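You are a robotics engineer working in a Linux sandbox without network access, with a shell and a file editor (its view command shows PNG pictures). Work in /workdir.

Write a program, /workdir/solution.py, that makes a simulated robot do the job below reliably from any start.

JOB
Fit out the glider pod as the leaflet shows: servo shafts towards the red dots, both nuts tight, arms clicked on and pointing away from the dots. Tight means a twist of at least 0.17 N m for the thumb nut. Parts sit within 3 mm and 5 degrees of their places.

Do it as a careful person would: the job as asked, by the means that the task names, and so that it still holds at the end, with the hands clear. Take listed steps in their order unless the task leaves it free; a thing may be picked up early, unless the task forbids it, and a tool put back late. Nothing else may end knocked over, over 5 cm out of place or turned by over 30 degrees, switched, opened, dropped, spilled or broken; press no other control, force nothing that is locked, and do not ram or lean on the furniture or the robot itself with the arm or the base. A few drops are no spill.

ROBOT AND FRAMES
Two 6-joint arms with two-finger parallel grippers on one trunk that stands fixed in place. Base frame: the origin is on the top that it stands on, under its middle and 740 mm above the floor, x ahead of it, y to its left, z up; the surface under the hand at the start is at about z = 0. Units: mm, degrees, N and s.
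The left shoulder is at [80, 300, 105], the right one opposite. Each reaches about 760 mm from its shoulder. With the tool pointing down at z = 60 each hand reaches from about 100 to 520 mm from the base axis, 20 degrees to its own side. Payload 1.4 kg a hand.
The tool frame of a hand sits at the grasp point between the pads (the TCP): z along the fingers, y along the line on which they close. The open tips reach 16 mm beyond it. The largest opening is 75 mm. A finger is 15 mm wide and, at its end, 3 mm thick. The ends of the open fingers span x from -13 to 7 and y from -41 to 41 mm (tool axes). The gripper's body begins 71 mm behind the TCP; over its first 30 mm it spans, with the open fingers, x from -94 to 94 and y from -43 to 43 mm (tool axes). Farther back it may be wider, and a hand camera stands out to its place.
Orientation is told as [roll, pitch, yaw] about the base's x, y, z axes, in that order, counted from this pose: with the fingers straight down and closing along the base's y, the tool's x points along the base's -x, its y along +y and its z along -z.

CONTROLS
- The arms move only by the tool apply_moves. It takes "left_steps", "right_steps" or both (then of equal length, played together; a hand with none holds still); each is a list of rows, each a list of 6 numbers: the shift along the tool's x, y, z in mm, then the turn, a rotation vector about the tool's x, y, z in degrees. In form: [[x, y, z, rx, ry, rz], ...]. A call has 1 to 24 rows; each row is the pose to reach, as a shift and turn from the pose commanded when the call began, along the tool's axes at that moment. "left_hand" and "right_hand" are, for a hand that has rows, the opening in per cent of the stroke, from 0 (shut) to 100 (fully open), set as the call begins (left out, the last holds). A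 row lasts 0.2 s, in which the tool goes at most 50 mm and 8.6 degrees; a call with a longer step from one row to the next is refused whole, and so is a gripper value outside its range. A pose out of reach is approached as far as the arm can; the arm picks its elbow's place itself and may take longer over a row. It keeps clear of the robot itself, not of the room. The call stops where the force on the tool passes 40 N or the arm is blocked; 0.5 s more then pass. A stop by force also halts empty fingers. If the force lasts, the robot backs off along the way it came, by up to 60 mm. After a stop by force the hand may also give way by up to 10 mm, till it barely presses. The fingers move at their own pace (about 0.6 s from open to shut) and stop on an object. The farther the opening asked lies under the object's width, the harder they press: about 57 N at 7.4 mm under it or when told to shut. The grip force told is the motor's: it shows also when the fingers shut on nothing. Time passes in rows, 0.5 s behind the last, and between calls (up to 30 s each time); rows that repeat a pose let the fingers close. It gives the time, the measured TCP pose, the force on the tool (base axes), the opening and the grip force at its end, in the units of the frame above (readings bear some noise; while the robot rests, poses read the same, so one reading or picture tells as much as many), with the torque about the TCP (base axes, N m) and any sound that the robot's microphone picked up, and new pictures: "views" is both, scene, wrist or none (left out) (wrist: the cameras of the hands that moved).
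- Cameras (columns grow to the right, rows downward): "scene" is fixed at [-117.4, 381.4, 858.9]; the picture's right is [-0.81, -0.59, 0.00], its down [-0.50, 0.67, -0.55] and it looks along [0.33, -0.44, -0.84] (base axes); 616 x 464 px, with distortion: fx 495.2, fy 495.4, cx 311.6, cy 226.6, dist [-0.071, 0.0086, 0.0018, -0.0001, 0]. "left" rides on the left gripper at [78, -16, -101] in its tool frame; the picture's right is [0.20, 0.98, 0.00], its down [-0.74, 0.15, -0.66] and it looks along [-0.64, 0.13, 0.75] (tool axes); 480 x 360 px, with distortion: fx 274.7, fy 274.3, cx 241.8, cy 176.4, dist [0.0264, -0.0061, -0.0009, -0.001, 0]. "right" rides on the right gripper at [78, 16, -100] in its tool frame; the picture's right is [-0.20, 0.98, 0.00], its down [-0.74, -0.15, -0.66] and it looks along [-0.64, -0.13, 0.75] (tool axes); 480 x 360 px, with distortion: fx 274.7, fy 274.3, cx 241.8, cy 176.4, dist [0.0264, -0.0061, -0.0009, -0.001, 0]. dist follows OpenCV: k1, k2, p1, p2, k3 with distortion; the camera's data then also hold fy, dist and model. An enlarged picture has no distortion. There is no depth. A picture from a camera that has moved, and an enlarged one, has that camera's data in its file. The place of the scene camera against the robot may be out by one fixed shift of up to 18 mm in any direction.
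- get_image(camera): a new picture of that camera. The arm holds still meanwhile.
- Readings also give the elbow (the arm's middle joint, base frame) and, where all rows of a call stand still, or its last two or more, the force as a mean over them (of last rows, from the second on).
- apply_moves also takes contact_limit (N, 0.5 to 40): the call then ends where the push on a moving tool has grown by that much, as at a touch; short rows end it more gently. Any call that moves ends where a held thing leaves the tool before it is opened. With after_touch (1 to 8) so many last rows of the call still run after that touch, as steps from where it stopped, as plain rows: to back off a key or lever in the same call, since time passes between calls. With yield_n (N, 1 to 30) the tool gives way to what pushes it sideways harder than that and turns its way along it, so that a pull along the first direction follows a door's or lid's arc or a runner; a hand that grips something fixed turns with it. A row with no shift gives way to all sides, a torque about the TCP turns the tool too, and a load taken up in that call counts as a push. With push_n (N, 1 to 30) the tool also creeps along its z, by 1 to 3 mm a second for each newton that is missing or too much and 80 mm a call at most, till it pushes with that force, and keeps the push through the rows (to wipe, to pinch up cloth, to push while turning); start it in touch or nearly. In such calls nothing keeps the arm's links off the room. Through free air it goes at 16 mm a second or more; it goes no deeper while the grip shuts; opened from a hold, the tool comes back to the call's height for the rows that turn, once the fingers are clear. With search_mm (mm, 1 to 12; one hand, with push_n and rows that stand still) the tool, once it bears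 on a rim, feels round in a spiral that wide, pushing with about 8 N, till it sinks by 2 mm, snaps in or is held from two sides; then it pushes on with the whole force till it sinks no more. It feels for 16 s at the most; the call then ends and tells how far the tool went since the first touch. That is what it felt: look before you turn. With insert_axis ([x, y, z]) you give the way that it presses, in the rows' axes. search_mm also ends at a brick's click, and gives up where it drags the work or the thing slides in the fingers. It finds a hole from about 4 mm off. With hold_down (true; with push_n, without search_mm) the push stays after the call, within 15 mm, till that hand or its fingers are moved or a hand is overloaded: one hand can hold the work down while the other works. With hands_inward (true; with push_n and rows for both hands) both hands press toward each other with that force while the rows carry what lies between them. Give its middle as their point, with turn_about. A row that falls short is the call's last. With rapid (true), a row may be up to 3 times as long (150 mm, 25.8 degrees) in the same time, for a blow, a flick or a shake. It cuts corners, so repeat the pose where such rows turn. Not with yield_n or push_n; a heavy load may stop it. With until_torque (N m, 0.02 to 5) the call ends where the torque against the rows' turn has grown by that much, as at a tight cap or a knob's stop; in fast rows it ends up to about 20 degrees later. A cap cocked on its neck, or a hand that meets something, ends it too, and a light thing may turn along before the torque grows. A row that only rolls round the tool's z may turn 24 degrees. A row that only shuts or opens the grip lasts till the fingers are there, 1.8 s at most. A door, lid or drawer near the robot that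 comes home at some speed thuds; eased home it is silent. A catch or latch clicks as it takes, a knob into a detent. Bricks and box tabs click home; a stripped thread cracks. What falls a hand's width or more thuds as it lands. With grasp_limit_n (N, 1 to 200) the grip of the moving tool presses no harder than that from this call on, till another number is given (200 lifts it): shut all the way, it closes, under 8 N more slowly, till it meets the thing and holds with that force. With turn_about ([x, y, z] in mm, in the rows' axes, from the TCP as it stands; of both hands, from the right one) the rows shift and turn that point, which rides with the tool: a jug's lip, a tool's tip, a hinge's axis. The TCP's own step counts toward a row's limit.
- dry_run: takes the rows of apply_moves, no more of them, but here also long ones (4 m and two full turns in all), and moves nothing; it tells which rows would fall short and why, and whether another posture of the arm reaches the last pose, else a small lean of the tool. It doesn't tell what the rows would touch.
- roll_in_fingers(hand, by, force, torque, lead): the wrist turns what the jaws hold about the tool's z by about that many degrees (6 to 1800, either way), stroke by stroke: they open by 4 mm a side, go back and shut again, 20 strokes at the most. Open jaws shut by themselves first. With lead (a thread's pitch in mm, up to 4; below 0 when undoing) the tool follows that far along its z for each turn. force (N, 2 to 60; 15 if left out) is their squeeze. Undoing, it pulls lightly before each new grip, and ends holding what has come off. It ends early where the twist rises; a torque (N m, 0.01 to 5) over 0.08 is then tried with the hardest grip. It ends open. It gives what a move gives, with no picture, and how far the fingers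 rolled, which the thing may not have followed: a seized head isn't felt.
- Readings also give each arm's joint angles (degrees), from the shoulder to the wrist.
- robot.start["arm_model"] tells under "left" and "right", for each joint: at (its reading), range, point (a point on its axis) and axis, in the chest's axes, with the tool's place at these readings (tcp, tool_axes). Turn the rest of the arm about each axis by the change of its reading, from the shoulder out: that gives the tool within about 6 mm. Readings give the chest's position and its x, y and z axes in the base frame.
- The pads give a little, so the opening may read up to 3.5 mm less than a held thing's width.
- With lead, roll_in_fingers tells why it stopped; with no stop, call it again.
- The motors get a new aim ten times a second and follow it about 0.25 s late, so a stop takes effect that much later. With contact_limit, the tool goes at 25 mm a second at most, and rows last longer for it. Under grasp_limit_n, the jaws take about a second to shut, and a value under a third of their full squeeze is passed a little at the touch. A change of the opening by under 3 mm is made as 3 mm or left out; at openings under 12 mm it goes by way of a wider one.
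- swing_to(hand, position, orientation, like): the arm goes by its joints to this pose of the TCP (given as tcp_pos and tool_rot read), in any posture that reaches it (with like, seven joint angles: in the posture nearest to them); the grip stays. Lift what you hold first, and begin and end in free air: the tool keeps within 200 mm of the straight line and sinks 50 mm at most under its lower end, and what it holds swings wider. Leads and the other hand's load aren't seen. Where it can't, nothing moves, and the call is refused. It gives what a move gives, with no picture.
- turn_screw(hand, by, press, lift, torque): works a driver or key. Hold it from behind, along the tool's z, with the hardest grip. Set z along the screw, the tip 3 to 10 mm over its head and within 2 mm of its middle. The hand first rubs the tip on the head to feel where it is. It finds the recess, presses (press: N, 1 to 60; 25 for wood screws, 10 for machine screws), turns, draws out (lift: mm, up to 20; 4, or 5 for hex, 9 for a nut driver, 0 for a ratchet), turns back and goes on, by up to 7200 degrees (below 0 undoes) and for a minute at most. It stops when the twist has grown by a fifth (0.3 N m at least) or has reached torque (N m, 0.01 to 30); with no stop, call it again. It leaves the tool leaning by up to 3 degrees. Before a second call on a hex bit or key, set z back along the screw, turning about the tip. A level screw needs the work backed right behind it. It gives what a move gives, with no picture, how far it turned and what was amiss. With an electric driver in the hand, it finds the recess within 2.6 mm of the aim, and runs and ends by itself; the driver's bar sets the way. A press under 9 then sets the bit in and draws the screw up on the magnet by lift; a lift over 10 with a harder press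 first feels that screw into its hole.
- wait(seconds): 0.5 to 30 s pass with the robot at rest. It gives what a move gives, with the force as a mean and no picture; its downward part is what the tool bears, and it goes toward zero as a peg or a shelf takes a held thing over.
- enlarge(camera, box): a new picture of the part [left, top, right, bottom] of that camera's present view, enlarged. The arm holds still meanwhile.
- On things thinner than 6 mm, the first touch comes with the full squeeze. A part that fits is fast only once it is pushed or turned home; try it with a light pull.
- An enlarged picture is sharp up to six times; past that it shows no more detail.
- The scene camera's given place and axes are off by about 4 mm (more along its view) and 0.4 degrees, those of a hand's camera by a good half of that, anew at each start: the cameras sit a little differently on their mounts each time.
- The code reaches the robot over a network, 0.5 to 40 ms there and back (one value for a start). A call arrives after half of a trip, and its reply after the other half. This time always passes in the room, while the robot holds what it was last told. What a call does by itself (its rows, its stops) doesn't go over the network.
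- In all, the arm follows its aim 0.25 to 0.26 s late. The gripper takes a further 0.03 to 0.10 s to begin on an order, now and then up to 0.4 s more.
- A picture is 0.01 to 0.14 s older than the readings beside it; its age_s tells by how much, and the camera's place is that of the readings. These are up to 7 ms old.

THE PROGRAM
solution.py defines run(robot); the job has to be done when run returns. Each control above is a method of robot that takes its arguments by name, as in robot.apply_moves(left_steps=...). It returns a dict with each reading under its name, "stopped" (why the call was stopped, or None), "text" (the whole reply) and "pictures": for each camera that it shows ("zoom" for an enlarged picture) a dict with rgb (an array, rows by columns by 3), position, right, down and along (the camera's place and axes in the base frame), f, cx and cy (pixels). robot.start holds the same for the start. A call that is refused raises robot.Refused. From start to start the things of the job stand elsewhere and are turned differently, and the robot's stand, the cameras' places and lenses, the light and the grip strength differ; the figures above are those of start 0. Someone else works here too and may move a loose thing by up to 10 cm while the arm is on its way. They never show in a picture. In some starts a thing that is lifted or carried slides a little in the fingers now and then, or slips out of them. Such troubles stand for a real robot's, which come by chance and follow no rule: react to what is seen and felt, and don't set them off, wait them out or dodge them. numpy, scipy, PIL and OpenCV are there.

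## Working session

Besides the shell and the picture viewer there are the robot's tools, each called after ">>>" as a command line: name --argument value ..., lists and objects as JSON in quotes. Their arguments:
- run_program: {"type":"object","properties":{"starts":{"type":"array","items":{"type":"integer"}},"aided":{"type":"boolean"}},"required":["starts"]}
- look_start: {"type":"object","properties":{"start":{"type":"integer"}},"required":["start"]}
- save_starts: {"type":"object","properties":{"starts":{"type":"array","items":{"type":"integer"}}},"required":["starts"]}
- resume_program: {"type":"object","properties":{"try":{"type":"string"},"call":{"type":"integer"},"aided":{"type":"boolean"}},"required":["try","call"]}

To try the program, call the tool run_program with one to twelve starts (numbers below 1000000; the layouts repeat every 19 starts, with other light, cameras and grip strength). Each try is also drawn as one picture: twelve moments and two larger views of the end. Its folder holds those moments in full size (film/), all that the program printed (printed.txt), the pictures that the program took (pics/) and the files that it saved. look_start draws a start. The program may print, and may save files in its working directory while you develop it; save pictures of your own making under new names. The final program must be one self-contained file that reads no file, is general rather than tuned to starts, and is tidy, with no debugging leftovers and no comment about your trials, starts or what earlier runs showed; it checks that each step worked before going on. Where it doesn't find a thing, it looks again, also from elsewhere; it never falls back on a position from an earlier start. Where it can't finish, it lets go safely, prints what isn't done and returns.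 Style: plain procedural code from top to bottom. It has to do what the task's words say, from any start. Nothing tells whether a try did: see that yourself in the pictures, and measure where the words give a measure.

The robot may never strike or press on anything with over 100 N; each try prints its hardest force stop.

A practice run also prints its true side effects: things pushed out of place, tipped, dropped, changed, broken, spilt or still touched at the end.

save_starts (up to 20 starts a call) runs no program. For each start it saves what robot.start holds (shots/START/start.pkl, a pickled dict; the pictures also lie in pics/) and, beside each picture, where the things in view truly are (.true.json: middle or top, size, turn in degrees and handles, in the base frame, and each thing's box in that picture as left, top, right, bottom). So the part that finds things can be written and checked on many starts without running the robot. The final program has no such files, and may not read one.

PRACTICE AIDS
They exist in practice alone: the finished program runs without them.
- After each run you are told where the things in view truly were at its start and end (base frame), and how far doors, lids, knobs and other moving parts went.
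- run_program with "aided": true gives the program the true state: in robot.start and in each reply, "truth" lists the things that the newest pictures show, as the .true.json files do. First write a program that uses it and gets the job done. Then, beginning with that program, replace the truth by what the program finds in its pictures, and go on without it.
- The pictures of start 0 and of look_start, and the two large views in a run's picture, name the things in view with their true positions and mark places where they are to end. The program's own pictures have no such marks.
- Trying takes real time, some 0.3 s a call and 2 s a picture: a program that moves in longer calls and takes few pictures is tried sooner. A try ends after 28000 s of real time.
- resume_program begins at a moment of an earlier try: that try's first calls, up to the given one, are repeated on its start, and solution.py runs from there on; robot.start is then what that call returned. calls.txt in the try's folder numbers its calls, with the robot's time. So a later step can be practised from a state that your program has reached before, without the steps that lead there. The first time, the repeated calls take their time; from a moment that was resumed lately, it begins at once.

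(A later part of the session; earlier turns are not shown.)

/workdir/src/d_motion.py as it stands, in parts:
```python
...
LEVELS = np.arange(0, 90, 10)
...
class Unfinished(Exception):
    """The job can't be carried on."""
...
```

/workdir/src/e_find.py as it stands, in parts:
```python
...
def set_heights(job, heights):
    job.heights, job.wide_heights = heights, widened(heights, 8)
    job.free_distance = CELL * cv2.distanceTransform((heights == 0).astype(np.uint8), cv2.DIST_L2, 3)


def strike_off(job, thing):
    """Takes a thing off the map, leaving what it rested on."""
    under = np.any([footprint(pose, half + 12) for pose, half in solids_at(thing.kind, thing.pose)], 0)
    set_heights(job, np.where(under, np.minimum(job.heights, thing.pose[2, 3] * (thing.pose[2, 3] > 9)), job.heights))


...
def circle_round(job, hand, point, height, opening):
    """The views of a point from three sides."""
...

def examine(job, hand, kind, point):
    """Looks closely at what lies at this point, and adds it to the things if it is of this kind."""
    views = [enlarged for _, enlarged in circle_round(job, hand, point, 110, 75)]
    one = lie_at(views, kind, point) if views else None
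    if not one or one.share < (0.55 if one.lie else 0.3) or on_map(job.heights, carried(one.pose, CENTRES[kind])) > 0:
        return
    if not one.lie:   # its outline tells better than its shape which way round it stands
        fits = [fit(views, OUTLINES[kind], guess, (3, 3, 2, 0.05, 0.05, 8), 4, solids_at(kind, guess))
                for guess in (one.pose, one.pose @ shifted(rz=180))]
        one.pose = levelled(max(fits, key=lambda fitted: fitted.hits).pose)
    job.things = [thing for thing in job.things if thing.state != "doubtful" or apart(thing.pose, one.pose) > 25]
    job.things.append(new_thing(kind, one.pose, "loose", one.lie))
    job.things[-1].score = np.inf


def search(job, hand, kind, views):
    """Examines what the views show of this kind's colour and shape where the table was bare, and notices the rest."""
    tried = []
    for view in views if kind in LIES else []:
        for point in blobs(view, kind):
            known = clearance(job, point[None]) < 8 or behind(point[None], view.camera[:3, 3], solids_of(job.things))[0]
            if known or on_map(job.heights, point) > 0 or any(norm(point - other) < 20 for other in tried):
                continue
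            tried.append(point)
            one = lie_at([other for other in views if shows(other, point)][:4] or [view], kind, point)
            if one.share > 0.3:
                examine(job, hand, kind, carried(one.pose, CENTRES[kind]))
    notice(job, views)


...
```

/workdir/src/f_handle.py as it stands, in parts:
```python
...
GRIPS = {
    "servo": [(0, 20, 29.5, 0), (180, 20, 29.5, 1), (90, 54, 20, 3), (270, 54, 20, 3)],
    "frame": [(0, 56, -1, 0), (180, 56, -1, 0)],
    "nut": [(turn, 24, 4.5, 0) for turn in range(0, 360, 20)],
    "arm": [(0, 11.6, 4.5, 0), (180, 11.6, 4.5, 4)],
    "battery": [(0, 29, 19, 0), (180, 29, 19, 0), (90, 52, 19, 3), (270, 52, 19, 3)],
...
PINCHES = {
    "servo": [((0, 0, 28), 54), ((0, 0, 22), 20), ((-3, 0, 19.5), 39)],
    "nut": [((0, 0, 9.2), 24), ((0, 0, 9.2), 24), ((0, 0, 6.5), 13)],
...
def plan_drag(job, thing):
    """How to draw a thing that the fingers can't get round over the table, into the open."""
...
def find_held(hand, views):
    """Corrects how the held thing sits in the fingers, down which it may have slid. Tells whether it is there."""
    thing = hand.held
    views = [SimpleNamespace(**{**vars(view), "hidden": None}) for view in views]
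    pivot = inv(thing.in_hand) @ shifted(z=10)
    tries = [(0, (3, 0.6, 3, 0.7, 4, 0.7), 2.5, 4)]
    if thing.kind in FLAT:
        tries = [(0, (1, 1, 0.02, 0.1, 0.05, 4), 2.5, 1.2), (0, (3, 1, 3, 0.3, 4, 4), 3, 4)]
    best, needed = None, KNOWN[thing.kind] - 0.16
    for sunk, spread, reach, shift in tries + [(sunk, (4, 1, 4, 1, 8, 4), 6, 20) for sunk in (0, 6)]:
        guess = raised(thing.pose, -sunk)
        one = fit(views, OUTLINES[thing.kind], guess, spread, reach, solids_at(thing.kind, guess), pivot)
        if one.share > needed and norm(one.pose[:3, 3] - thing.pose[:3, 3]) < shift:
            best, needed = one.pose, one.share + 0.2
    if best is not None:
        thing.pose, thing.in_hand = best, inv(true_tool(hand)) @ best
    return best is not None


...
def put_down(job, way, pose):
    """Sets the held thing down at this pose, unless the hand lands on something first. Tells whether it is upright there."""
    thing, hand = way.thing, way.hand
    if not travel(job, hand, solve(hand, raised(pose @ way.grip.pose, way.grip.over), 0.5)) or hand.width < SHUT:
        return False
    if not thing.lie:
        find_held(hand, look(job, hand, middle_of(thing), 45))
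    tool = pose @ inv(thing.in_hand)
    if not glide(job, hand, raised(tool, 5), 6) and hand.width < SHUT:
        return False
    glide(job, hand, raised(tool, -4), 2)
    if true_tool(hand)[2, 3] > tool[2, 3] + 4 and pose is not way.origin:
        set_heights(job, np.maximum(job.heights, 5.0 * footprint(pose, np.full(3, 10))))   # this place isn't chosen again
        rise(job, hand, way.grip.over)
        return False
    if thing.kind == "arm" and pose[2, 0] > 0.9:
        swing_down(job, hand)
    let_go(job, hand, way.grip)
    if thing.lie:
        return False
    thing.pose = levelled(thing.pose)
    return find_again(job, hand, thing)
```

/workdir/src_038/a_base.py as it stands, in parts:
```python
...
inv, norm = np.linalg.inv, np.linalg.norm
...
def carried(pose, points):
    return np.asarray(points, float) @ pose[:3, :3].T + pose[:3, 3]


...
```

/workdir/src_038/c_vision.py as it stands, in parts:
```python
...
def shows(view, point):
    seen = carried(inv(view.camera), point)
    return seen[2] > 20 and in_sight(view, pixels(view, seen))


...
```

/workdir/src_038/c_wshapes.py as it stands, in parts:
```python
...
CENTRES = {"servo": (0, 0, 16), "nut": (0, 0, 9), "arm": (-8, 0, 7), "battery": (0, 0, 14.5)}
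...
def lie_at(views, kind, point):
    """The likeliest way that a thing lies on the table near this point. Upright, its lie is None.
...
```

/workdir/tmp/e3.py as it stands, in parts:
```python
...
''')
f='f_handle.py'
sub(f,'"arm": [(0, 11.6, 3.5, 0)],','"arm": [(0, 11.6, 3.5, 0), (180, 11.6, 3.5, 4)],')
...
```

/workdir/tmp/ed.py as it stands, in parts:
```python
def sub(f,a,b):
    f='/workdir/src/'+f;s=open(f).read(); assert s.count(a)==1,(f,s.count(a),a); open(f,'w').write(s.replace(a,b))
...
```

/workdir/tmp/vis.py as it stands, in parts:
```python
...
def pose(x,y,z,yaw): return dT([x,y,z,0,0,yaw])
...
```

View /workdir/tmp/a.png

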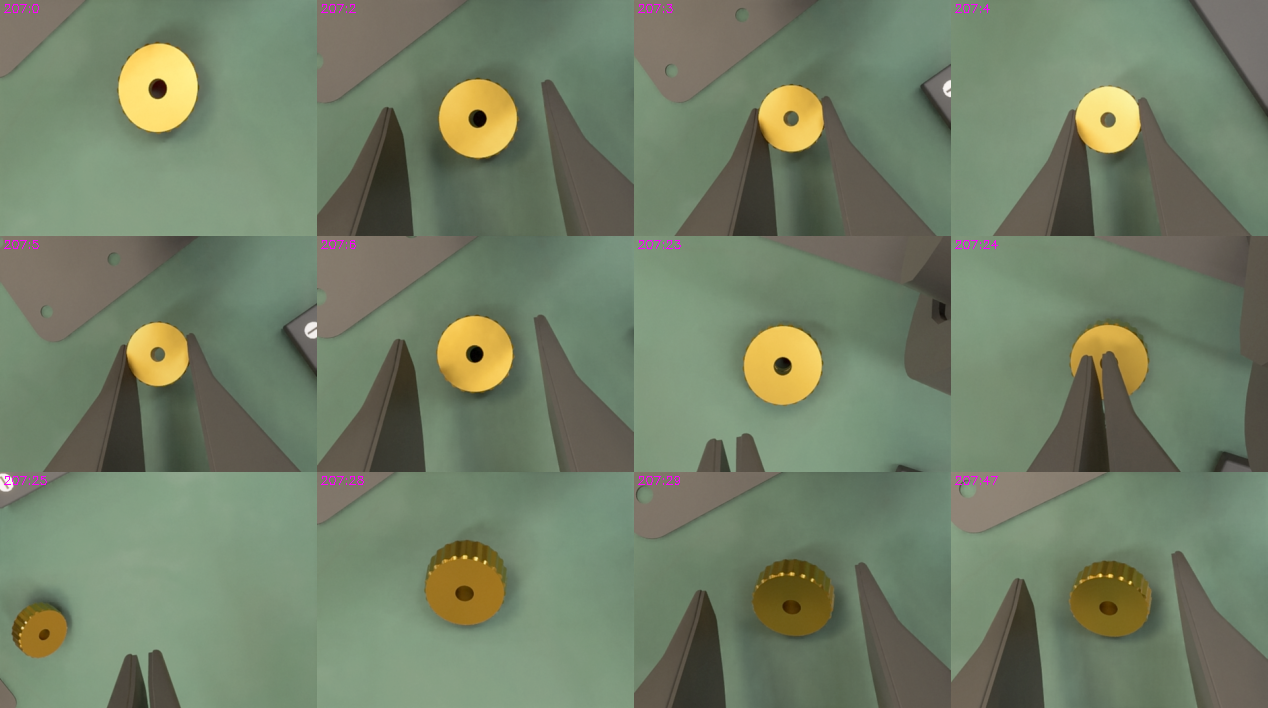

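```bash
cd /workdir && cat src/b_edges.py | sed -n 1,134p
```

```text
# ---------------------------------------------------------------- the things' outlines
# An outline is a list of edge points: place, direction along and inward, the height of the edge where its
# wall faces the camera, and the mix of red, green, blue and yellowness that rises from the outside to the inside.
# A solid is a box: its pose and its half sizes.

BRIGHT, DARK, ANY = np.array([1, 1, 1, 0]) / 3, np.array([-1, -1, -1, 0]) / 3, np.zeros(4)
RED, BLUE, BRASS = np.array([0.8, -0.8, 0, 0]), np.array([-0.25, -0.25, 0.8, 0]), np.array([0.7, 0, -0.7, 0])
YELLOW = np.array([0, 0, 0, 1])
DECK = 56.2
POCKETS = (-45, 0, 45)
STUDS = (-90, 90)
BAY = 152


def edge(start, end, height, colour, foot=None, gap=3.0):
    """Points along a level edge that has the inside on its left."""
    start, end = np.array(start, float), np.array(end, float)
    length = norm(end - start)
    count = max(2, round(length / gap))
    dx, dy = (end - start) / length
    return np.array([[*(start + (end - start) * (k + 0.5) / count), height, dx, dy, 0, -dy, dx, 0,
                      height if foot is None else foot, *colour] for k in range(count)])


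def polygon(corners, height, colour, foot=None, gap=3.0):
    return np.vstack([edge(a, b, height, colour, foot, gap) for a, b in zip(corners, corners[1:] + corners[:1])])


def box_corners(x, y, half_x, half_y):
    return [(x - half_x, y - half_y), (x + half_x, y - half_y), (x + half_x, y + half_y), (x - half_x, y + half_y)]


def circle(x, y, radius, height, colour, foot=None, count=12, arc=(0, 360)):
    angles = np.radians(arc[0] + (arc[1] - arc[0]) * (np.arange(count) + 0.5) / count)
    return np.array([[x + radius * c, y + radius * s, height, -s, c, 0, -c, -s, 0,
                      height if foot is None else foot, *colour] for c, s in zip(np.cos(angles), np.sin(angles))])


def ridge(corners, inward, colour, gap=2.0):
    """Points along a line through corners in space."""
    rows = []
    for start, end in zip(np.array(corners[:-1], float), np.array(corners[1:], float)):
        count = max(2, round(norm(end - start) / gap))
        for k in range(count):
            point = start + (end - start) * (k + 0.5) / count
            rows.append([*point, *(end - start) / norm(end - start), *inward, point[2], *colour])
    return np.array(rows)


def solid(xs, ys, zs):
    limits = np.array([xs, ys, zs], float)
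    return shifted(*limits.mean(1)), abs(limits[:, 1] - limits[:, 0]) / 2


def solids_at(kind, pose):
    return [(pose @ place, half) for place, half in SOLIDS[kind]]


def finger_outline(width):
    rows = []
    for side in (-1, 1):
        back = [(6.5, side * (width / 2 + y), z) for y, z in ((3.25, 12.4), (5.65, -0.7), (7.9, -12.1), (13.2, -24.6))]
        pad = [(x, side * width / 2, z) for x, z in ((4.5, 15), (-4.3, 14.9), (-6.1, 13), (-16.5, 1.4), (-23.5, -8.4))]
        rows += [ridge(back, (0, -side, 0), DARK), ridge(pad, (0, side, 0), DARK)]
    return np.vstack(rows)


def finger_sections(width, side):
    """The corners of a finger's cross-sections from its tip up, in the tool frame."""
    return np.array([[(x, side * (width / 2 + y), z) for x in (6.5, rear) for y in (0, thick)]
                     for z, rear, thick in ((15, -5.5, 3), (2, -17, 5.5), (-12, -29, 8), (-25, -42, 13), (-42, -62, 24),
                                            (-52, -94, 30), (-72, -94, 30))])


def pod_outline():
    rows = [polygon(box_corners(0, BAY, 18.4, 30), DECK, DARK, gap=5),
            polygon(box_corners(0, 2.5, 35, 112.5), DECK, BLUE, gap=8)]
    for y in POCKETS:
        rows += [polygon(box_corners(0, y, 20.3, 10.3), DECK, DARK), circle(31, y, 2.6, DECK, RED, count=8)]
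    return np.vstack(rows + [circle(0, y, 7, DECK + 1.5, BLUE, DECK) for y in STUDS])


def servo_outline():
    rows = [polygon(box_corners(-7.95, 0, 9.55, 8.05), 39.1, BRIGHT, gap=2), circle(10.1, 0, 2.45, 45.3, BRASS, 41.7, count=10)]
    for end in (-1, 1):
        rows += [circle(end * 24, y, 1.85, 29.4, BRASS, count=8) for y in (-4.8, 4.8)]
        for height, up in ((10.7, 1), (20.6, -1)):
            rows += [ridge([(-17, end * 10.1, height), (17, end * 10.1, height)], (0, 0, up), BLUE, 5),
                     ridge([(end * 20.1, -7, height), (end * 20.1, 7, height)], (0, 0, up), BLUE, 5)]
    return np.vstack(rows)


def frame_outline():
    corners = [(64, -28), (101, -11), (101, 11), (64, 28)]
    rows = [polygon(corners + [(-x, -y) for x, y in corners], 4, RED, 0, gap=6)]
    rows += [polygon(box_corners(x, 0, 10.65, 20.65), 0, -RED, 4, gap=4) for x in POCKETS]
    return np.vstack(rows + [circle(x, 0, 3, 4, DARK, count=8) for x in STUDS])


def nut_outline():
    return np.vstack([circle(0, 0, 12, 13, YELLOW, 5.4, count=32), circle(0, 0, 2.85, 13, ANY)])


def arm_outline():
    rows = [circle(0, 0, 5.8, 9.7, BRIGHT, 0, count=14, arc=(-120, 120)), edge((-27, 1), (-27, -1), 9.5, BRIGHT, 6.5),
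            edge((-6, 4.55), (-23, 2.9), 9.5, BRIGHT, 6.5, gap=2), edge((-23, -2.9), (-6, -4.55), 9.5, BRIGHT, 6.5, gap=2)]
    return np.vstack(rows + [circle(x, 0, 0.8, 9.5, DARK, count=4) for x in (-12, -16, -20, -24)])


def battery_outline():
    rows = []
    for end in (-1, 1):
        rows += [edge((end * 21, -end * 6), (end * 21, end * 6), 29, BRIGHT, gap=1.2),
                 edge((end * 18, end * 8.85), (-end * 18, end * 8.85), 29, BRIGHT, gap=2.5)]
    return np.vstack(rows)


OUTLINES = {"pod": pod_outline(), "servo": servo_outline(), "frame": frame_outline(), "nut": nut_outline(),
            "arm": arm_outline(), "battery": battery_outline()}
SOLIDS = {
    "pod": [solid((-38, 38), (-135, 185), (0, DECK)), solid((-24, 24), (-182, 236), (0, 50)), solid((-56, 56), (-137, 182), (0, 14)),
            solid((-56, 56), (-107, -83), (0, 46)), solid((-56, 56), (88, 112), (0, 46))]
    + [solid((-2.5, 2.5), (y - 2.5, y + 2.5), (DECK, DECK + 18.5)) for y in STUDS],
    "servo": [solid((-20, 20), (-10, 10), (0, 39)), solid((-27, 27), (-8.8, 8.8), (26.8, 29.4)),
              solid((8.5, 11.5), (-1.5, 1.5), (39, 45))],
    "frame": [solid((end * x0, end * x1), (-y, y), (0, 4)) for end in (-1, 1)
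              for x0, x1, y in ((9, 36, 28), (54, 70, 28), (70, 86, 22), (86, 101, 15))]
    + [solid((-66, 66), (side * 19, side * 29), (0, 4)) for side in (-1, 1)],
    "nut": [solid((-9, 9), (-9, 9), (0, 13))],
    "arm": [solid((-4.5, 4.5), (-4.5, 4.5), (0, 9.5)), solid((-26, 0), (-3, 3), (6.5, 9.5))],
    "battery": [solid((-26, 26), (-14.5, 14.5), (0, 29))],
}
```

```bash
cd /workdir && sed -n 1,135p src/c_vision.py
```

```text
# ---------------------------------------------------------------- fitting outlines to pictures

def pixels(view, points):
    """Where points, given in the camera's frame, lie in its picture."""
    depth = np.maximum(points[..., 2], 1.0)
    x, y = points[..., 0] / depth, points[..., 1] / depth
    k1, k2, p1, p2, _ = view.dist
    r2 = np.minimum(x * x + y * y, 2.0)
    grow = 1 + k1 * r2 + k2 * r2 * r2
    u = x * grow + 2 * p1 * x * y + p2 * (r2 + 2 * x * x)
    v = y * grow + 2 * p2 * x * y + p1 * (r2 + 2 * y * y)
    return np.stack([view.fx * u + view.cx, view.fy * v + view.cy], -1)


def with_yellowness(rgb):
    """The picture with a fourth channel, in which brass stands out however light or dark it mirrors."""
    return np.dstack([rgb, 110 * np.log((rgb[..., 1] + 40) / (rgb[..., 2] + 40))])


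def new_view(picture, camera):
    rgb = picture["rgb"].astype(np.float32)
    return SimpleNamespace(
        rgb=rgb, channels=with_yellowness(rgb), camera=camera, fx=picture["f"], fy=picture.get("fy", picture["f"]),
        cx=picture["cx"], cy=picture["cy"], dist=np.asarray(picture.get("dist", np.zeros(5)), float), hidden=None)


def in_sight(view, uv, border=3):
    """Which of these pixels lie in the picture and are not covered by the hand."""
    rows, columns = view.rgb.shape[:2]
    u, v = uv[..., 0], uv[..., 1]
    inside = (u > border) & (u < columns - 1 - border) & (v > border) & (v < rows - 1 - border)
    if view.hidden is not None:
        inside &= ~view.hidden[np.clip(v, 0, rows - 1).astype(int), np.clip(u, 0, columns - 1).astype(int)]
    return inside


def shows(view, point):
    seen = carried(inv(view.camera), point)
    return seen[2] > 20 and in_sight(view, pixels(view, seen))


def covered_by_hand(view, tool, width):
    """The part of the picture that the fingers and the gripper's body cover."""
    hulls = [[(x, y, z) for x in (-62, 4) for y in (-70, 70) for z in (-58, -100)]]
    for side in (-1, 1):
        sections = finger_sections(width, side)
        hulls += [np.vstack(pair) for pair in zip(sections, sections[1:])]
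    mask = np.zeros(view.rgb.shape[:2], np.uint8)
    for hull in hulls:
        corners = cv2.convexHull(pixels(view, carried(inv(view.camera) @ tool, hull)).astype(np.int32))
        cv2.fillConvexPoly(mask, corners, 1)
    return cv2.dilate(mask, np.ones((round(view.fx / 110) * 2 + 1,) * 2, np.uint8)) > 0


def behind(points, eye, solids):
    """Which points are hidden from the eye by one of the solids."""
    hidden = np.zeros(len(points), bool)
    for pose, half in solids:
        start, end = carried(inv(pose), points), carried(inv(pose), eye)
        way = np.where(abs(end - start) < 1e-6, 1e-6, end - start)
        one, other = (0.7 - half - start) / way, (half - 0.7 - start) / way
        enter, leave = np.minimum(one, other).max(1), np.maximum(one, other).min(1)
        hidden |= (enter < leave) & (leave > 0) & (enter < 1)
    return hidden


def edge_places(view, outline, pose):
    """The outline's points as the view sees them: in the thing's frame, in pixels, the way inward and pixels per mm."""
    to_camera = inv(view.camera) @ pose
    eye = inv(to_camera)[:3, 3]
    points, along, inward = outline[:, 0:3].copy(), outline[:, 3:6], outline[:, 6:9]
    facing = ((eye - points) * inward).sum(1) < 0
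    points[:, 2] = np.where(facing, outline[:, 9], points[:, 2])
    seen = carried(to_camera, points)
    uv = pixels(view, seen)
    tangent = pixels(view, carried(to_camera, points + 0.1 * along)) - uv
    across = tangent[:, ::-1] * (1, -1) / np.maximum(norm(tangent, axis=1), 1e-9)[:, None]
    zoom = ((pixels(view, carried(to_camera, points + 0.1 * inward)) - uv) * across).sum(1) / 0.1
    return points, uv, across * np.sign(zoom)[:, None], abs(zoom)


def visible_part(view, outline, pose, solids):
    points, uv, _, zoom = edge_places(view, outline, pose)
    depth = carried(inv(view.camera) @ pose, points)[:, 2]
    clear = ~behind(carried(pose, points), view.camera[:3, 3], solids)
    return outline[clear & in_sight(view, uv) & (depth > 20) & (zoom * depth > 0.25 * view.fx)]


def find_edges(view, uv, across, colours, reach):
    """How far inward from each pixel, within its reach, the colour changes most as expected; and by how much."""
    steps = np.linspace(-1, 1, 25)[None] * reach[:, None]
    half = np.maximum(0.9, reach / 10)[:, None]
    sideways = across[:, ::-1] * (1, -1)
    change = 0
    for sign in (1, -1):
        for lane in (-1, 0, 1):
            at = (uv + lane * sideways)[:, None] + across[:, None] * (steps + sign * half)[..., None]
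            samples = cv2.remap(view.channels, at.astype(np.float32), None, cv2.INTER_LINEAR, borderMode=cv2.BORDER_REPLICATE)
            change = change + sign * samples / 3
    rise = np.where(colours.any(1)[:, None], np.einsum("nsc,nc->ns", change, colours), norm(change[..., :3], axis=2) / 2)
    favoured = rise * (1 - 0.4 * np.linspace(-1, 1, 25) ** 2)
    peak = np.zeros(rise.shape, bool)
    peak[:, 1:-1] = (rise[:, 1:-1] >= rise[:, :-2]) & (rise[:, 1:-1] >= rise[:, 2:])
    best = np.clip(np.argmax(np.where(peak, favoured, -1e9), 1), 1, 23)
    row = np.arange(len(uv))
    before, top, after = rise[row, best - 1], rise[row, best], rise[row, best + 1]
    fine = np.clip(0.5 * (before - after) / np.minimum(before - 2 * top + after, -1e-6), -1, 1)
    return steps[row, best] + fine * reach / 12, np.where(peak[row, best], top, 0)


def fit(views, outline, guess, spread, reach, solids=(), pivot=np.eye(4)):
    """Moves a thing from its guessed pose till its outline lies on the edges in the views.

    spread tells how far it may be off along and about the axes of the pivot (a pose in its own frame), and
    reach (mm) how far edges are looked for at first. Points behind the solids are left out.
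    Gives the pose, the share of the points in sight that found their edge, and their number.
    """
    pose, stiffness = guess, 1 / np.asarray(spread, float) ** 2
    reaches = [reach * 0.6 ** k for k in range(9) if reach * 0.6 ** k > 0.9] + [0.8, 0.8]
    nudges = [pivot @ shifted(*step) @ inv(pivot) for step in np.eye(6) * 0.01]
    parts = [visible_part(view, outline, guess, solids) for view in views]
    for reach in reaches:
        slopes, misses, scales = [], [], []
        for view, part in zip(views, parts):
            if not len(part):
                continue
            points, uv, across, zoom = edge_places(view, part, pose)
            span = np.maximum(reach * zoom, 2.0)
            offset, rise = find_edges(view, uv, across, part[:, 10:], span)
            good = (rise > 9) & in_sight(view, uv)
            to_camera = inv(view.camera) @ pose
            moved = [((pixels(view, carried(to_camera @ nudge, points)) - uv) * across).sum(1) / 0.01 for nudge in nudges]
            slopes.append(np.array(moved).T[good])
```

```bash
cd /workdir/tmp && cat > e1.py <<'EOF'
from ed import *
sub('f_handle','''        if one.share > needed and norm(one.pose[:3, 3] - thing.pose[:3, 3]) < shift:
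''','''        moved = one.pose[:3, 3] - thing.pose[:3, 3]
        if one.share > needed and norm(moved) < shift and moved[2] < 4:
''')
sub('f_handle','> tool[2, 3] + 4 and pose is not','> tool[2, 3] + 6 and pose is not')
sub('e_find','''def examine(job, hand, kind, point):
    """Looks closely at what lies at this point, and adds it to the things if it is of this kind."""
    views = [enlarged for _, enlarged in circle_round(job, hand, point, 110, 75)]
    one = lie_at(views, kind, point) if views else None
    if not one or one.share <''','''def examine(job, hand, kind, point, views):
    """Looks closely, where the hand can, at what the views show at this point; and adds it to the things if it is of this kind."""
    views = [enlarged for _, enlarged in circle_round(job, hand, point, 110, 75)] or views
    one = lie_at(views, kind, point)
    if one.share <''')
sub('e_find','''            one = lie_at([other for other in views if shows(other, point)][:4] or [view], kind, point)
            if one.share > 0.3:
                examine(job, hand, kind, carried(one.pose, CENTRES[kind]))
''','''            showing = [other for other in views if shows(other, point)][:4] or [view]
            one = lie_at(showing, kind, point)
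            if one.share > 0.3:
                examine(job, hand, kind, carried(one.pose, CENTRES[kind]), showing)
''')
sub('e_find','''    set_heights(job, np.where(under, np.minimum(job.heights, thing.pose[2, 3] * (thing.pose[2, 3] > 9)), job.heights))
''','''    rest = thing.pose[2, 3] * (thing.pose[2, 3] > 9 and not thing.lie)
    job.clear[LEVELS >= rest] |= under
    set_heights(job, np.where(under, np.minimum(job.heights, rest), job.heights))
''')
EOF
cat ed.py; python e1.py; cat ../src/c_wshapes.py | sed -n 1,146p
```

```text
def sub(f,a,b):
    f='/workdir/src/'+f;s=open(f).read(); assert s.count(a)==1,(f,s.count(a),a); open(f,'w').write(s.replace(a,b))
def cut(f,a,z,b):
    f='/workdir/src/'+f;s=open(f).read(); i=s.index(a); j=s.index(z,i+1) if z else len(s); open(f,'w').write(s[:i]+b+s[j:])


# ---------------------------------------------------------------- telling how a thing lies that may have tumbled
# A shape is a list of convex pieces, each given by its corners. A stripe is a list of faces in another colour.

def prism(corners, low, high):
    return np.array([(x, y, z) for x, y in corners for z in (low, high)])


def ring(x, radius, count=16):
    return circle(x, 0, radius, 0, ANY, count=count)[:, :2]


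def band(corners, low, high):
    return [np.array([(*a, low), (*b, low), (*b, high), (*a, high)]) for a, b in zip(corners, corners[1:] + corners[:1])]


SHAPES = {
    "servo": [prism(box_corners(0, 0, 20, 10), 0, 39), prism(box_corners(0, 0, 27, 8.8), 26.8, 29.4), prism(ring(10, 3), 39, 45)],
    "nut": [prism(ring(0, 12), 5.4, 13), prism(ring(0, 4.8), 0, 5.4)],
    "arm": [prism(ring(0, 5.8), 0, 10), prism([(0, 5), (-23, 2.9), (-27, 1), (-27, -1), (-23, -2.9), (0, -5)], 6.5, 9.6)],
    "battery": [np.vstack([prism(box_corners(0, 0, 26 - x, 14.5 - y), z, 29 - z) for x, y, z in 4 - 4 * np.eye(3)])],
}
STRIPES = {
    "servo": band(box_corners(0, 0, 20, 10), 10.7, 20.6), "battery": [prism(box_corners(0, 0, 21, 8.85), 29, 29)[::2]],
    "nut": [prism(ring(0, 2.85), 0, 13)[1::2], prism(ring(0, 2.85)[::-1], 0, 13)[::2]], "arm": [prism(ring(0, 2.6)[::-1], 0, 0)[::2]],
}
CENTRES = {"servo": (0, 0, 16), "nut": (0, 0, 9), "arm": (-8, 0, 7), "battery": (0, 0, 14.5)}
# The ways a thing can lie: its turn from upright and, unless it can be fitted from there, its turn when it is next set down.
LIES = {kind: [SimpleNamespace(turn=turn, after=after) for turn, after in turns] for kind, turns in {
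    "servo": [((90, 0, 0), (10, 0, 0)), ((-90, 0, 0), (-10, 0, 0)), ((0, 76, 0), (0, 6, 0)), ((0, -76, 0), (0, -6, 0)),
              ((0, -165, 0), (0, -80, 0))],
    "nut": [((0, 35, 0), (0, 0, 0)), ((0, 90, 0), (0, 10, 0)), ((0, 180, 0), (0, 95, 0))],
    "arm": [((90, 0, 0), (12, 0, 0)), ((-90, 0, 0), (-12, 0, 0)), ((0, -16, 0), None), ((0, -180, 0), (0, -92, 0))],
    "battery": [((90, 0, 0), (15, 0, 0)), ((180, 0, 0), (105, 0, 0)), ((0, 90, 0), (0, 15, 0))],
}.items()}


def table_colour(rgb):
    red, green, blue = rgb.transpose(2, 0, 1)
    return (green > 1.07 * red + 2) & (green > 1.05 * blue) & (red > 0.45 * green)


def colour_masks(view, kind):
    """Where the view has the colours of this kind's shape, of its stripe and of its most telling part."""
    rgb = cv2.GaussianBlur(view.rgb, (0, 0), 0.6)
    table = np.median(rgb[table_colour(rgb)], 0) if table_colour(rgb).any() else rgb.mean((0, 1))
    red, light, blue = np.log((rgb + 12) / (table + 12)).transpose(2, 0, 1)
    red, blue = red - light, blue - light
    grey, azure = (red > 0.13) & (red < 0.55) & (blue > -0.15), blue - red > 0.45
    white, brass, green = grey & (light > 0.05), (red > 0) & (red < 0.8) & (blue < -0.22), (red < -0.1) & (red + blue < -0.35)
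    hollow = cv2.morphologyEx(light, cv2.MORPH_BLACKHAT, np.ones((round(view.fx / 50) * 2 + 1,) * 2, np.uint8))
    return {"servo": (grey | azure | brass | (light < -0.9), azure, azure), "nut": (brass | white | (hollow > 0.3), hollow > 0.3, brass),
            "arm": (grey & (light > -1.2), hollow > 0.15, white), "battery": (green | grey, white, green)}[kind]


def at_rest(kind, turn):
    """The pose of a thing that touches the table with this turn from upright, with its centre over the origin."""
    pose = shifted(0, 0, 0, *turn) @ shifted(*-np.array(CENTRES[kind]))
    return raised(pose, -carried(pose, np.vstack(SHAPES[kind]))[:, 2].min())


def silhouette(view, pose, pieces):
    mask = np.zeros(view.rgb.shape[:2], np.uint8)
    for piece in pieces:
        corners = 16 * pixels(view, carried(inv(view.camera) @ pose, piece))
        cv2.fillConvexPoly(mask, cv2.convexHull(corners.astype(np.int32)), 1, shift=4)
    return mask


def painted(view, pose, pieces, votes):
    """The sum of the votes in the pixels that these pieces cover, and their number."""
    cast = votes[silhouette(view, pose, pieces) > 0]
    return np.array([cast.sum(), np.count_nonzero(cast)])


def bare_round(view, kind, pose):
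    """The share of a thing's surroundings that is bare table."""
    near, far = (cv2.dilate(silhouette(view, pose, SHAPES[kind]), np.ones((round(view.fx * share) * 2 + 1,) * 2, np.uint8))
                 for share in (0.008, 0.03))
    around = (far > near) & ~view.hidden
    return table_colour(view.rgb)[around].sum() / max(around.sum(), 1)


def likeness(ballots, kind, pose):
    """How many square mm more speak for the thing at this pose than against it, and how many it covers."""
    total = np.zeros(2)
    for view, shape_votes, stripe_votes in ballots:
        eye = carried(inv(pose), view.camera[:3, 3])
        faces = [face for face in STRIPES[kind] if np.cross(face[1] - face[0], face[2] - face[1]) @ (eye - face[0]) > 0]
        counts = painted(view, pose, SHAPES[kind], shape_votes) + 2 * painted(view, pose, faces, stripe_votes)
        total += counts * (carried(inv(view.camera), carried(pose, CENTRES[kind]))[2] / view.fx) ** 2
    return total


def ballots_for(views, kind):
    return [(view, *(((2 * mask - 1) * ~view.hidden).astype(np.int8) for mask in colour_masks(view, kind)[:2])) for view in views]


def climb(ballots, kind, pose, ways, strides):
    """Shifts and turns a pose in these ways, by ever shorter strides, while the thing gets more like what the views show."""
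    best = likeness(ballots, kind, pose)
    for stride in strides:
        for _ in range(6):
            steps = [sign * stride * np.array(way) for way in ways for sign in (1, -1)]
            poses = [shifted(*step[:3]) @ turned_about(carried(pose, CENTRES[kind]), step[3:]) @ pose for step in steps]
            scores = [likeness(ballots, kind, one) for one in poses]
            k = np.argmax(np.array(scores)[:, 0])
            if scores[k][0] <= best[0]:
                break
            best, pose = scores[k], poses[k]
    return SimpleNamespace(pose=pose, score=best[0], share=best[0] / max(best[1], 1))


def aligned(ballot, kind, pose):
    """Shifts a pose across one view's line of sight, to where that view shows the thing."""
    return climb([ballot], kind, pose, [(*axis, 0, 0, 0) for axis in ballot[0].camera[:3, :2].T], (2, 1, 0.5))


def lie_at(views, kind, point):
    """The likeliest way that a thing lies on the table near this point. Upright, its lie is None.

    What doesn't lie free, with the table showing round it, gets no share.
    """
    ballots, ways, found = ballots_for(views, kind), [(1, 0, 0, 0, 0, 0), (0, 1, 0, 0, 0, 0), (0, 0, 0, 0, 0, 4)], []
    for lie in [None] + LIES[kind]:
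        pose = at_rest(kind, lie.turn if lie else (0, 0, 0))
        tries = [climb(ballots, kind, shifted(*point[:2], rz=turn) @ pose, ways, (4,)) for turn in range(0, 360, 30)]
        pose = climb(ballots, kind, max(tries, key=lambda one: one.score).pose, ways, (2, 1, 0.5, 0.25)).pose
        singly = [aligned(ballot, kind, pose) for ballot in ballots]   # the views' places disagree by some mm
        bare = np.mean([bare_round(view, kind, one.pose) for view, one in zip(views, singly)])
        found.append(SimpleNamespace(pose=pose, lie=lie, score=sum(one.score for one in singly),
                                     share=np.mean([one.share for one in singly]) * (bare > 0.72)))
    return max(found, key=lambda one: one.score)


def blobs(view, kind):
    """The middles of the patches that have this kind's telling colour and could be as large as it."""
    span = np.ptp(np.vstack(SHAPES[kind]), axis=0).max()
    mask = cv2.morphologyEx((colour_masks(view, kind)[2] & ~view.hidden).astype(np.uint8), cv2.MORPH_OPEN, np.ones((2, 2), np.uint8))
    found = []
    for contour in cv2.findContours(mask, cv2.RETR_EXTERNAL, cv2.CHAIN_APPROX_SIMPLE)[0]:
        (x, y), sides, _ = cv2.minAreaRect(on_plane(view, contour, CENTRES[kind][2])[:, :2].astype(np.float32))
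        if cv2.contourArea(contour) > 25 and 0.4 * span < max(sides) < 1.7 * span and norm(view.camera[:2, 3] - (x, y)) < 350:
            found.append(np.array([x, y, CENTRES[kind][2]]))
    return foundTraceback (most recent call last):
  File "/workdir/tmp/e1.py", line 2, in <module>
    sub('f_handle','''        if one.share > needed and norm(one.pose[:3, 3] - thing.pose[:3, 3]) < shift:
    ~~~^^^^^^^^^^^^^^^^^^^^^^^^^^^^^^^^^^^^^^^^^^^^^^^^^^^^^^^^^^^^^^^^^^^^^^^^^^^^^^^^^^^^^^^^^^^^^^^^^^^
    ''','''        moved = one.pose[:3, 3] - thing.pose[:3, 3]
    ^^^^^^^^^^^^^^^^^^^^^^^^^^^^^^^^^^^^^^^^^^^^^^^^^^^^^^^^^^
            if one.share > needed and norm(moved) < shift and moved[2] < 4:
            ^^^^^^^^^^^^^^^^^^^^^^^^^^^^^^^^^^^^^^^^^^^^^^^^^^^^^^^^^^^^^^^
    ''')
    ^^^^
  File "/workdir/tmp/ed.py", line 2, in sub
    f='/workdir/src/'+f;s=open(f).read(); assert s.count(a)==1,(f,s.count(a),a); open(f,'w').write(s.replace(a,b))
                          ~~~~^^^
FileNotFoundError: [Errno 2] No such file or directory: '/workdir/src/f_handle'
```

```bash
cd /workdir/tmp && sed -i "s/sub('f_handle'/sub('f_handle.py'/; s/sub('e_find'/sub('e_find.py'/" e1.py && python e1.py && cd .. && cat > src/x_force.py <<'EOF'

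_plan=plan
FORCED=[0]
def plan(job,thing,goal):
    if thing.lie and FORCED[0]<2:
        w=plan_drag(job,thing)
        if w: FORCED[0]+=1;return w
    return _plan(job,thing,goal)
_fit_part2=fit_part
def fit_part(job,kind,goal):
    if kind!='servo': raise Unfinished('test over')
    return _fit_part2(job,kind,goal)
EOF
echo "RESUME=('040_start237',279)" > src/x_res.py && ./build.sh src/x_dev.py src/x_exp.py src/x_res.py src/x_force.py; grep -n "examine" src/*.py
```

```text
2010 solution.py
src/e_find.py:243:def examine(job, hand, kind, point, views):
src/e_find.py:270:                examine(job, hand, kind, carried(one.pose, CENTRES[kind]), showing)
src/x_drop2.py:23:spy('examine',lambda r,job,h,kind,p: say('  EXAM #%d v%d'%(NCALL[0],len(VIEWS)-1),kind,p,LAST.get('lie'),'true',tr(kind,p)))
src/x_drop3.py:29:spy('examine',lambda r,job,h,kind,p: say('  EXAM #%d v%d'%(NCALL[0],len(VIEWS)-1),kind,p,LAST.get('lie'),'true',tr(kind,p)))
```

>>> resume_program --try "040_start237" --call 279

```text
start 237: the program ran to its end; ended at 653 s after 264 calls; force stops 0; side effects: none; picture: runs/043_start237/film.png
truly, at the start (base frame, mm): standard servo middle [529.0, 341.0, 23.0], turned -118.0 degrees; standard servo middle [430.0, 380.0, 23.0], turned 89.0 degrees; standard servo middle [406.0, 174.0, 23.0], turned -73.0 degrees; clamp frame middle [414.0, 15.0, 18.0], turned -90.0 degrees; receiver battery middle [493.0, 171.0, 15.0], turned 129.0 degrees; servo arm middle [282.0, -143.0, 21.0], turned -90.0 degrees; servo arm middle [334.0, -143.0, 21.0], turned -90.0 degrees; servo arm middle [386.0, -143.0, 21.0], turned -90.0 degrees; thumb nut middle [352.0, -281.0, 7.0], turned 131.0 degrees; thumb nut middle [488.0, -92.0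, 7.0], turned 81.0 degrees; top spar middle [394.0, 443.0, 15.0], turned 0.0 degrees; top spar middle [394.0, 474.0, 15.0], turned 0.0 degrees; trailing edge strip middle [394.0, 505.0, 18.0], turned 0.0 degrees; leading edge strip middle [394.0, 536.0, 20.0], turned 0.0 degrees; slotted spar middle [394.0, 567.0, 19.0], turned 0.0 degrees; slotted spar middle [394.0, 598.0, 19.0], turned 0.0 degrees
truly, at the end (base frame, mm): standard servo middle [285.0, 100.0, 53.0], turned -90.0 degrees; standard servo middle [285.0, 145.0, 53.0], turned -90.0 degrees; standard servo middle [285.0, 55.0, 53.0], turned -90.0 degrees; clamp frame middle [414.0, 15.0, 18.0], turned -90.0 degrees; receiver battery middle [493.0, 171.0, 15.0], turned 129.0 degrees; thumb nut middle [352.0, -281.0, 7.0], turned 131.0 degrees; thumb nut middle [488.0, -92.0, 7.0], turned 81.0 degrees; top spar middle [394.0, 443.0, 15.0], turned 0.0 degrees; top spar middle [394.0, 474.0, 15.0], turned 0.0 degrees; trailing edge strip middle [394.0, 505.0, 18.0], turned 0.0 degrees; leading edge strip middle [394.0, 536.0, 20.0], turned 0.0 degrees; slotted spar middle [394.0, 567.0, 19.0], turned 0.0 degrees; slotted spar middle [394.0, 598.0, 19.0], turned 0.0 degrees
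Stopped: test over. Not fitted: frame (1), nut (2), arm (3), battery (1).
```

```bash
cd /workdir; grep -v "^    v" runs/043_start237/log.txt | head -90 | cut -c1-220
```

```text
WAY #279 servo left 0 0 drag o4 [358.8  314.65  10.  ] -29.00 MOVE
  #281 near True [ -8.7  11.3 109.   58.8  90.6  51.6] [-0.9   0.11 -1.62 -0.01 -0.14 -0.15] F [ 0.8 -0.2  2.4] M [0.01 0.07 0.  ] w 3.70 0.10 t 335.90
    tumbled v0 True [-0.24  0.87  0.66]
  #286 push 4  [ 351.18  300.85   36.24   90.05 -155.8     0.38] F [ 1.6 -0.1  6.1] M [0.08 0.1  0.  ] w 3.70 0.00 t 340.70
  #291 dragged to [383. 344.  10.]  F [-0.6 -1.  -1.2] M [-0.04 -0.06 -0.01] w 3.70 0.10 t 346.50
    lie search 3 servo (90, 0, 0) sh 0.74 at [376. 334.  10.]
    lie examine 3 servo (90, 0, 0) sh 0.80 at [376. 335.  10.]
  around [('battery', 492, 162, 0), ('frame', 413, 6, 17), ('nut', 484, -103, -2), ('nut', 346, -290, -2), ('arm', 390, -154, 15), ('arm', 340, -151, 16), ('arm', 288, -153, 16), ('servo~', 376, 335, 10)]
CK 324
WAY #324 servo left 0 0 drag o4 [376.39 334.58  10.  ] -28.00 MOVE
  #326 near True [-4.7 18.7 99.6 60.5 90.2 -4.7] [-0.43 -0.4  -2.07  0.03 -0.08  0.04] F [5.2 0.3 0.9] M [-0.02  0.1  -0.02] w 3.40 0.00 t 394.40
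    tumbled v7 True [0.73 0.15 0.66]
  #331 push 4  [370.07 320.82  36.11   0.21 179.92  -0.06] F [0.7 0.1 7. ] M [-0.05  0.03  0.  ] w 3.40 0.10 t 399.20
  #336 dragged to [413. 314.  10.]  F [-5.  -0.2 -0.4] M [ 0.04 -0.02  0.02] w 3.40 0.10 t 405.00
    lie search 3 servo (90, 0, 0) sh 0.74 at [402. 318.  10.]
    lie examine 3 servo (90, 0, 0) sh 0.82 at [402. 319.  10.]
  around [('battery', 493, 160, 2), ('frame', 413, 6, 17), ('nut', 484, -103, -2), ('nut', 346, -290, -2), ('arm', 390, -154, 15), ('arm', 340, -151, 16), ('arm', 288, -153, 16), ('servo~', 402, 319, 10)]
CK 368
WAY #368 servo left 39 0 False o58 [401.5 318.9  10. ] -28.00 MOVE
  #370 near True [  1.3  22.2  96.3  60.2  89.9 -26.9] [-1.31  0.14 -1.93 -0.01 -0.06  0.23] F [ 6.  -0.2  0.9] M [0.01 0.04 0.01] w 58.50 0.10 t 450.30
    tumbled v14 True [ 0.36 -0.11  0.33]
    shut dz -1.56 [ 0.22 -0.94  1.13] 44.50
  #378 pick False  F [-1.4 -0.2 -1.7] M [ 0.   -0.04 -0.01] w 58.50 0.10 t 457.60
    lie search 3 servo (90, 0, 0) sh 0.75 at [402. 321.  10.]
    lie examine 3 servo (90, 0, 0) sh 0.83 at [402. 321.  10.]
  around [('battery', 493, 160, 2), ('frame', 413, 6, 17), ('nut', 484, -103, -2), ('nut', 346, -290, -2), ('arm', 390, -154, 15), ('arm', 340, -151, 16), ('arm', 288, -153, 16), ('servo~', 402, 321, 10)]
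CK 410
WAY #410 servo left 54 0 False o73 [402.33 321.41  10.  ] -27.00 MOVE
  #412 near True [ -7.1  19.3 100.9  59.1  90.4  56. ] [ 0.47 -0.48  0.19 -0.02 -0.01 -0.05] F [ 0.  -0.9  3. ] M [-0.03  0.08  0.  ] w 75.10 0.00 t 498.80
    tumbled v21 True [-0.67  1.34  1.  ]
    shut dz -0.11 [-0.73  0.05  1.61] 53.00
  #419 pick True  F [ 0.8 -0.2 -2.2] M [-0.05 -0.01 -0.03] w 53.00 55.40 t 504.80
  low 14 14 14 14 26
  #426 put False at [417. 304.  10.]  F [ 1.7 -0.4 -0.4] M [-0.03  0.02  0.03] w 60.90 0.10 t 515.30
    lie search 3 servo (90, 0, 0) sh 0.73 at [418. 305.  10.]
    lie examine 3 servo (90, 0, 0) sh 0.80 at [418. 303.  10.]
  around [('battery', 492, 160, 2), ('frame', 413, 6, 17), ('nut', 484, -103, -2), ('nut', 346, -290, -2), ('arm', 390, -154, 15), ('arm', 340, -151, 16), ('arm', 288, -153, 16), ('servo~', 418, 303, 10)]
CK 458
WAY #458 servo left 54 34 False o73 [418.39 303.46  10.  ] -133.00 TURN
  #460 near True [-14.7   3.4 122.   32.7  61.7 -52.6] [-0.9   0.4  -0.93 -0.09 -0.34  0.2 ] F [ 0.8 -0.1  1.8] M [0.01 0.11 0.01] w 75.10 0.10 t 559.20
    tumbled v28 True [0.82 0.78 0.85]
    shut dz -0.29 [0.34 0.02 0.48] 53.00
  #467 pick True  F [ 1.4  0.7 -1.1] M [-0.01  0.01 -0.03] w 53.00 54.90 t 565.30
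  low 18 18 18 18 17 16 16 15 16 16 17 25
  #473 put False at [406. 198.   2.]  F [-2.  -0.8 -3.1] M [-0.05 -0.04  0.04] w 60.90 0.10 t 576.10
    lie search 3 servo up sh 0.60 at [405. 196.   0.]
    lie examine 3 servo up sh 0.75 at [406. 197.   0.]
  around [('battery', 492, 161, 1), ('frame', 413, 6, 17), ('nut', 484, -103, -2), ('nut', 346, -290, -2), ('arm', 390, -154, 15), ('arm', 340, -151, 16), ('arm', 288, -153, 16), ('servo', 406, 197, 0)]
CK 506
WAY #506 servo left 20 0 True o39 [405.85 196.67  -0.15] -11.86 
  #511 near True [15.1 28.8 81.2 69.1 89.7  3.4] [ 0.63 -1.25  0.68 -0.07  0.32  0.01] F [ 4.7 -1.7  1.3] M [0.02 0.06 0.01] w 39.10 0.00 t 627.00
  #515   off [14.7 28.9 84.6 64.6 89.6  2.9] [-1.81  0.42 -2.69  0.05 -0.56  0.34] F [0.8 0.2 1.2] M [-0.01  0.11 -0.02] w 39.10 0.00 t 629.20
    shut dz -0.37 [0.96 1.13 0.47] 19.00
  #521 pick True  F [ 0.5  0.3 -1.7] M [-0.02 -0.03  0.03] w 19.00 54.80 t 633.80
  low 14 14 14 14 43 70 70 70 70 70 70 70 70
  #535 lined True [-0.26  0.02  1.19 -0.02  0.07 -0.02] F [ 2.1 -1.4 -0.3] M [ 0.01  0.01 -0.01] w 19.00 55.00 t 642.70
  #537 enter True [ 0.31 -0.71 -0.25 -0.3  -0.42 -0.14] F [ 1.3 -0.2  2.8] M [ 0.04  0.   -0.01] w 19.00 54.90 t 647.00
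  in_place True [ 0.02 -0.01 -0.    0.57 -0.05  0.28]
CK 542
END 543
```

```bash
cd /workdir && sed -i 's/((-3, 0, 19.5), 39)/((-7, 0, 19.5), 39)/' src/f_handle.py && cat > src/x_force.py <<'EOF'

GRIPS["arm"]=[(0, 11.6, 0.5, 0), (180, 11.6, 0.5, 4)]
EOF
echo "RESUME=('040_start216',698)" > src/x_res.py && ./build.sh src/x_dev.py src/x_exp.py src/x_res.py src/x_force.py; ls runs/040_start216
```

```text
2000 solution.py
calls.txt
ck_119.pkl
ck_163.pkl
ck_208.pkl
ck_259.pkl
ck_318.pkl
ck_450.pkl
ck_611.pkl
ck_698.pkl
film
film.png
log.txt
pics
printed.txt
solution.py
views.pkl
```

>>> resume_program --try "040_start216" --call 698

```text
start 216: the program ran to its end; ended at 2023 s after 943 calls; force stops 0; side effects: none; picture: runs/044_start216/film.png
truly, at the start (base frame, mm): standard servo middle [303.0, 262.0, 23.0], turned -162.0 degrees; standard servo middle [482.0, 133.0, 23.0], turned -111.0 degrees; clamp frame middle [414.0, -85.0, 18.0], turned -90.0 degrees; receiver battery middle [496.0, -5.0, 15.0], turned -110.0 degrees; servo arm middle [282.0, -243.0, 21.0], turned -90.0 degrees; servo arm middle [334.0, -243.0, 21.0], turned -90.0 degrees; servo arm middle [386.0, -243.0, 21.0], turned -90.0 degrees; thumb nut middle [496.0, -155.0, 7.0], turned -139.0 degrees; thumb nut middle [357.0, -166.0, 7.0], turned -6.0 degrees; top spar middle [394.0, 343.0, 15.0], turned 0.0 degrees; top spar middle [394.0, 374.0, 15.0], turned 0.0 degrees; trailing edge strip middle [394.0, 405.0, 18.0], turned 0.0 degrees; leading edge strip middle [394.0, 436.0, 20.0], turned 0.0 degrees; slotted spar middle [394.0, 467.0, 19.0], turned 0.0 degrees; slotted spar middle [394.0, 498.0, 19.0], turned 0.0 degrees; wing joiner rod middle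 [467.0, 625.0, 24.0], turned -90.0 degrees
truly, at the end (base frame, mm): standard servo middle [285.0, 45.0, 53.0], turned -90.0 degrees; standard servo middle [285.0, -45.0, 53.0], turned -90.0 degrees; standard servo middle [285.0, 0.0, 53.0], turned -90.0 degrees; clamp frame middle [285.0, 1.0, 60.0], turned -90.0 degrees; receiver battery middle [285.0, 152.0, 57.0], turned -90.0 degrees; servo arm middle [284.0, 45.0, 76.0], turned -90.0 degrees; servo arm middle [284.0, 0.0, 76.0], turned -89.0 degrees; servo arm middle [284.0, -45.0, 76.0], turned -89.0 degrees; thumb nut middle [285.0, 90.0, 69.0], turned -77.0 degrees; thumb nut middle [285.0, -90.0, 69.0], turned 0.0 degrees; top spar middle [394.0, 374.0, 15.0], turned 0.0 degrees; trailing edge strip middle [394.0, 405.0, 18.0], turned 0.0 degrees; top spar middle [394.0, 343.0, 15.0], turned 0.0 degrees; leading edge strip middle [394.0, 436.0, 20.0], turned 0.0 degrees; slotted spar middle [394.0, 467.0, 19.0], turned 0.0 degrees; slotted spar middle [394.0, 498.0, 19.0], turned 0.0 degrees
The pod is fitted out.
```

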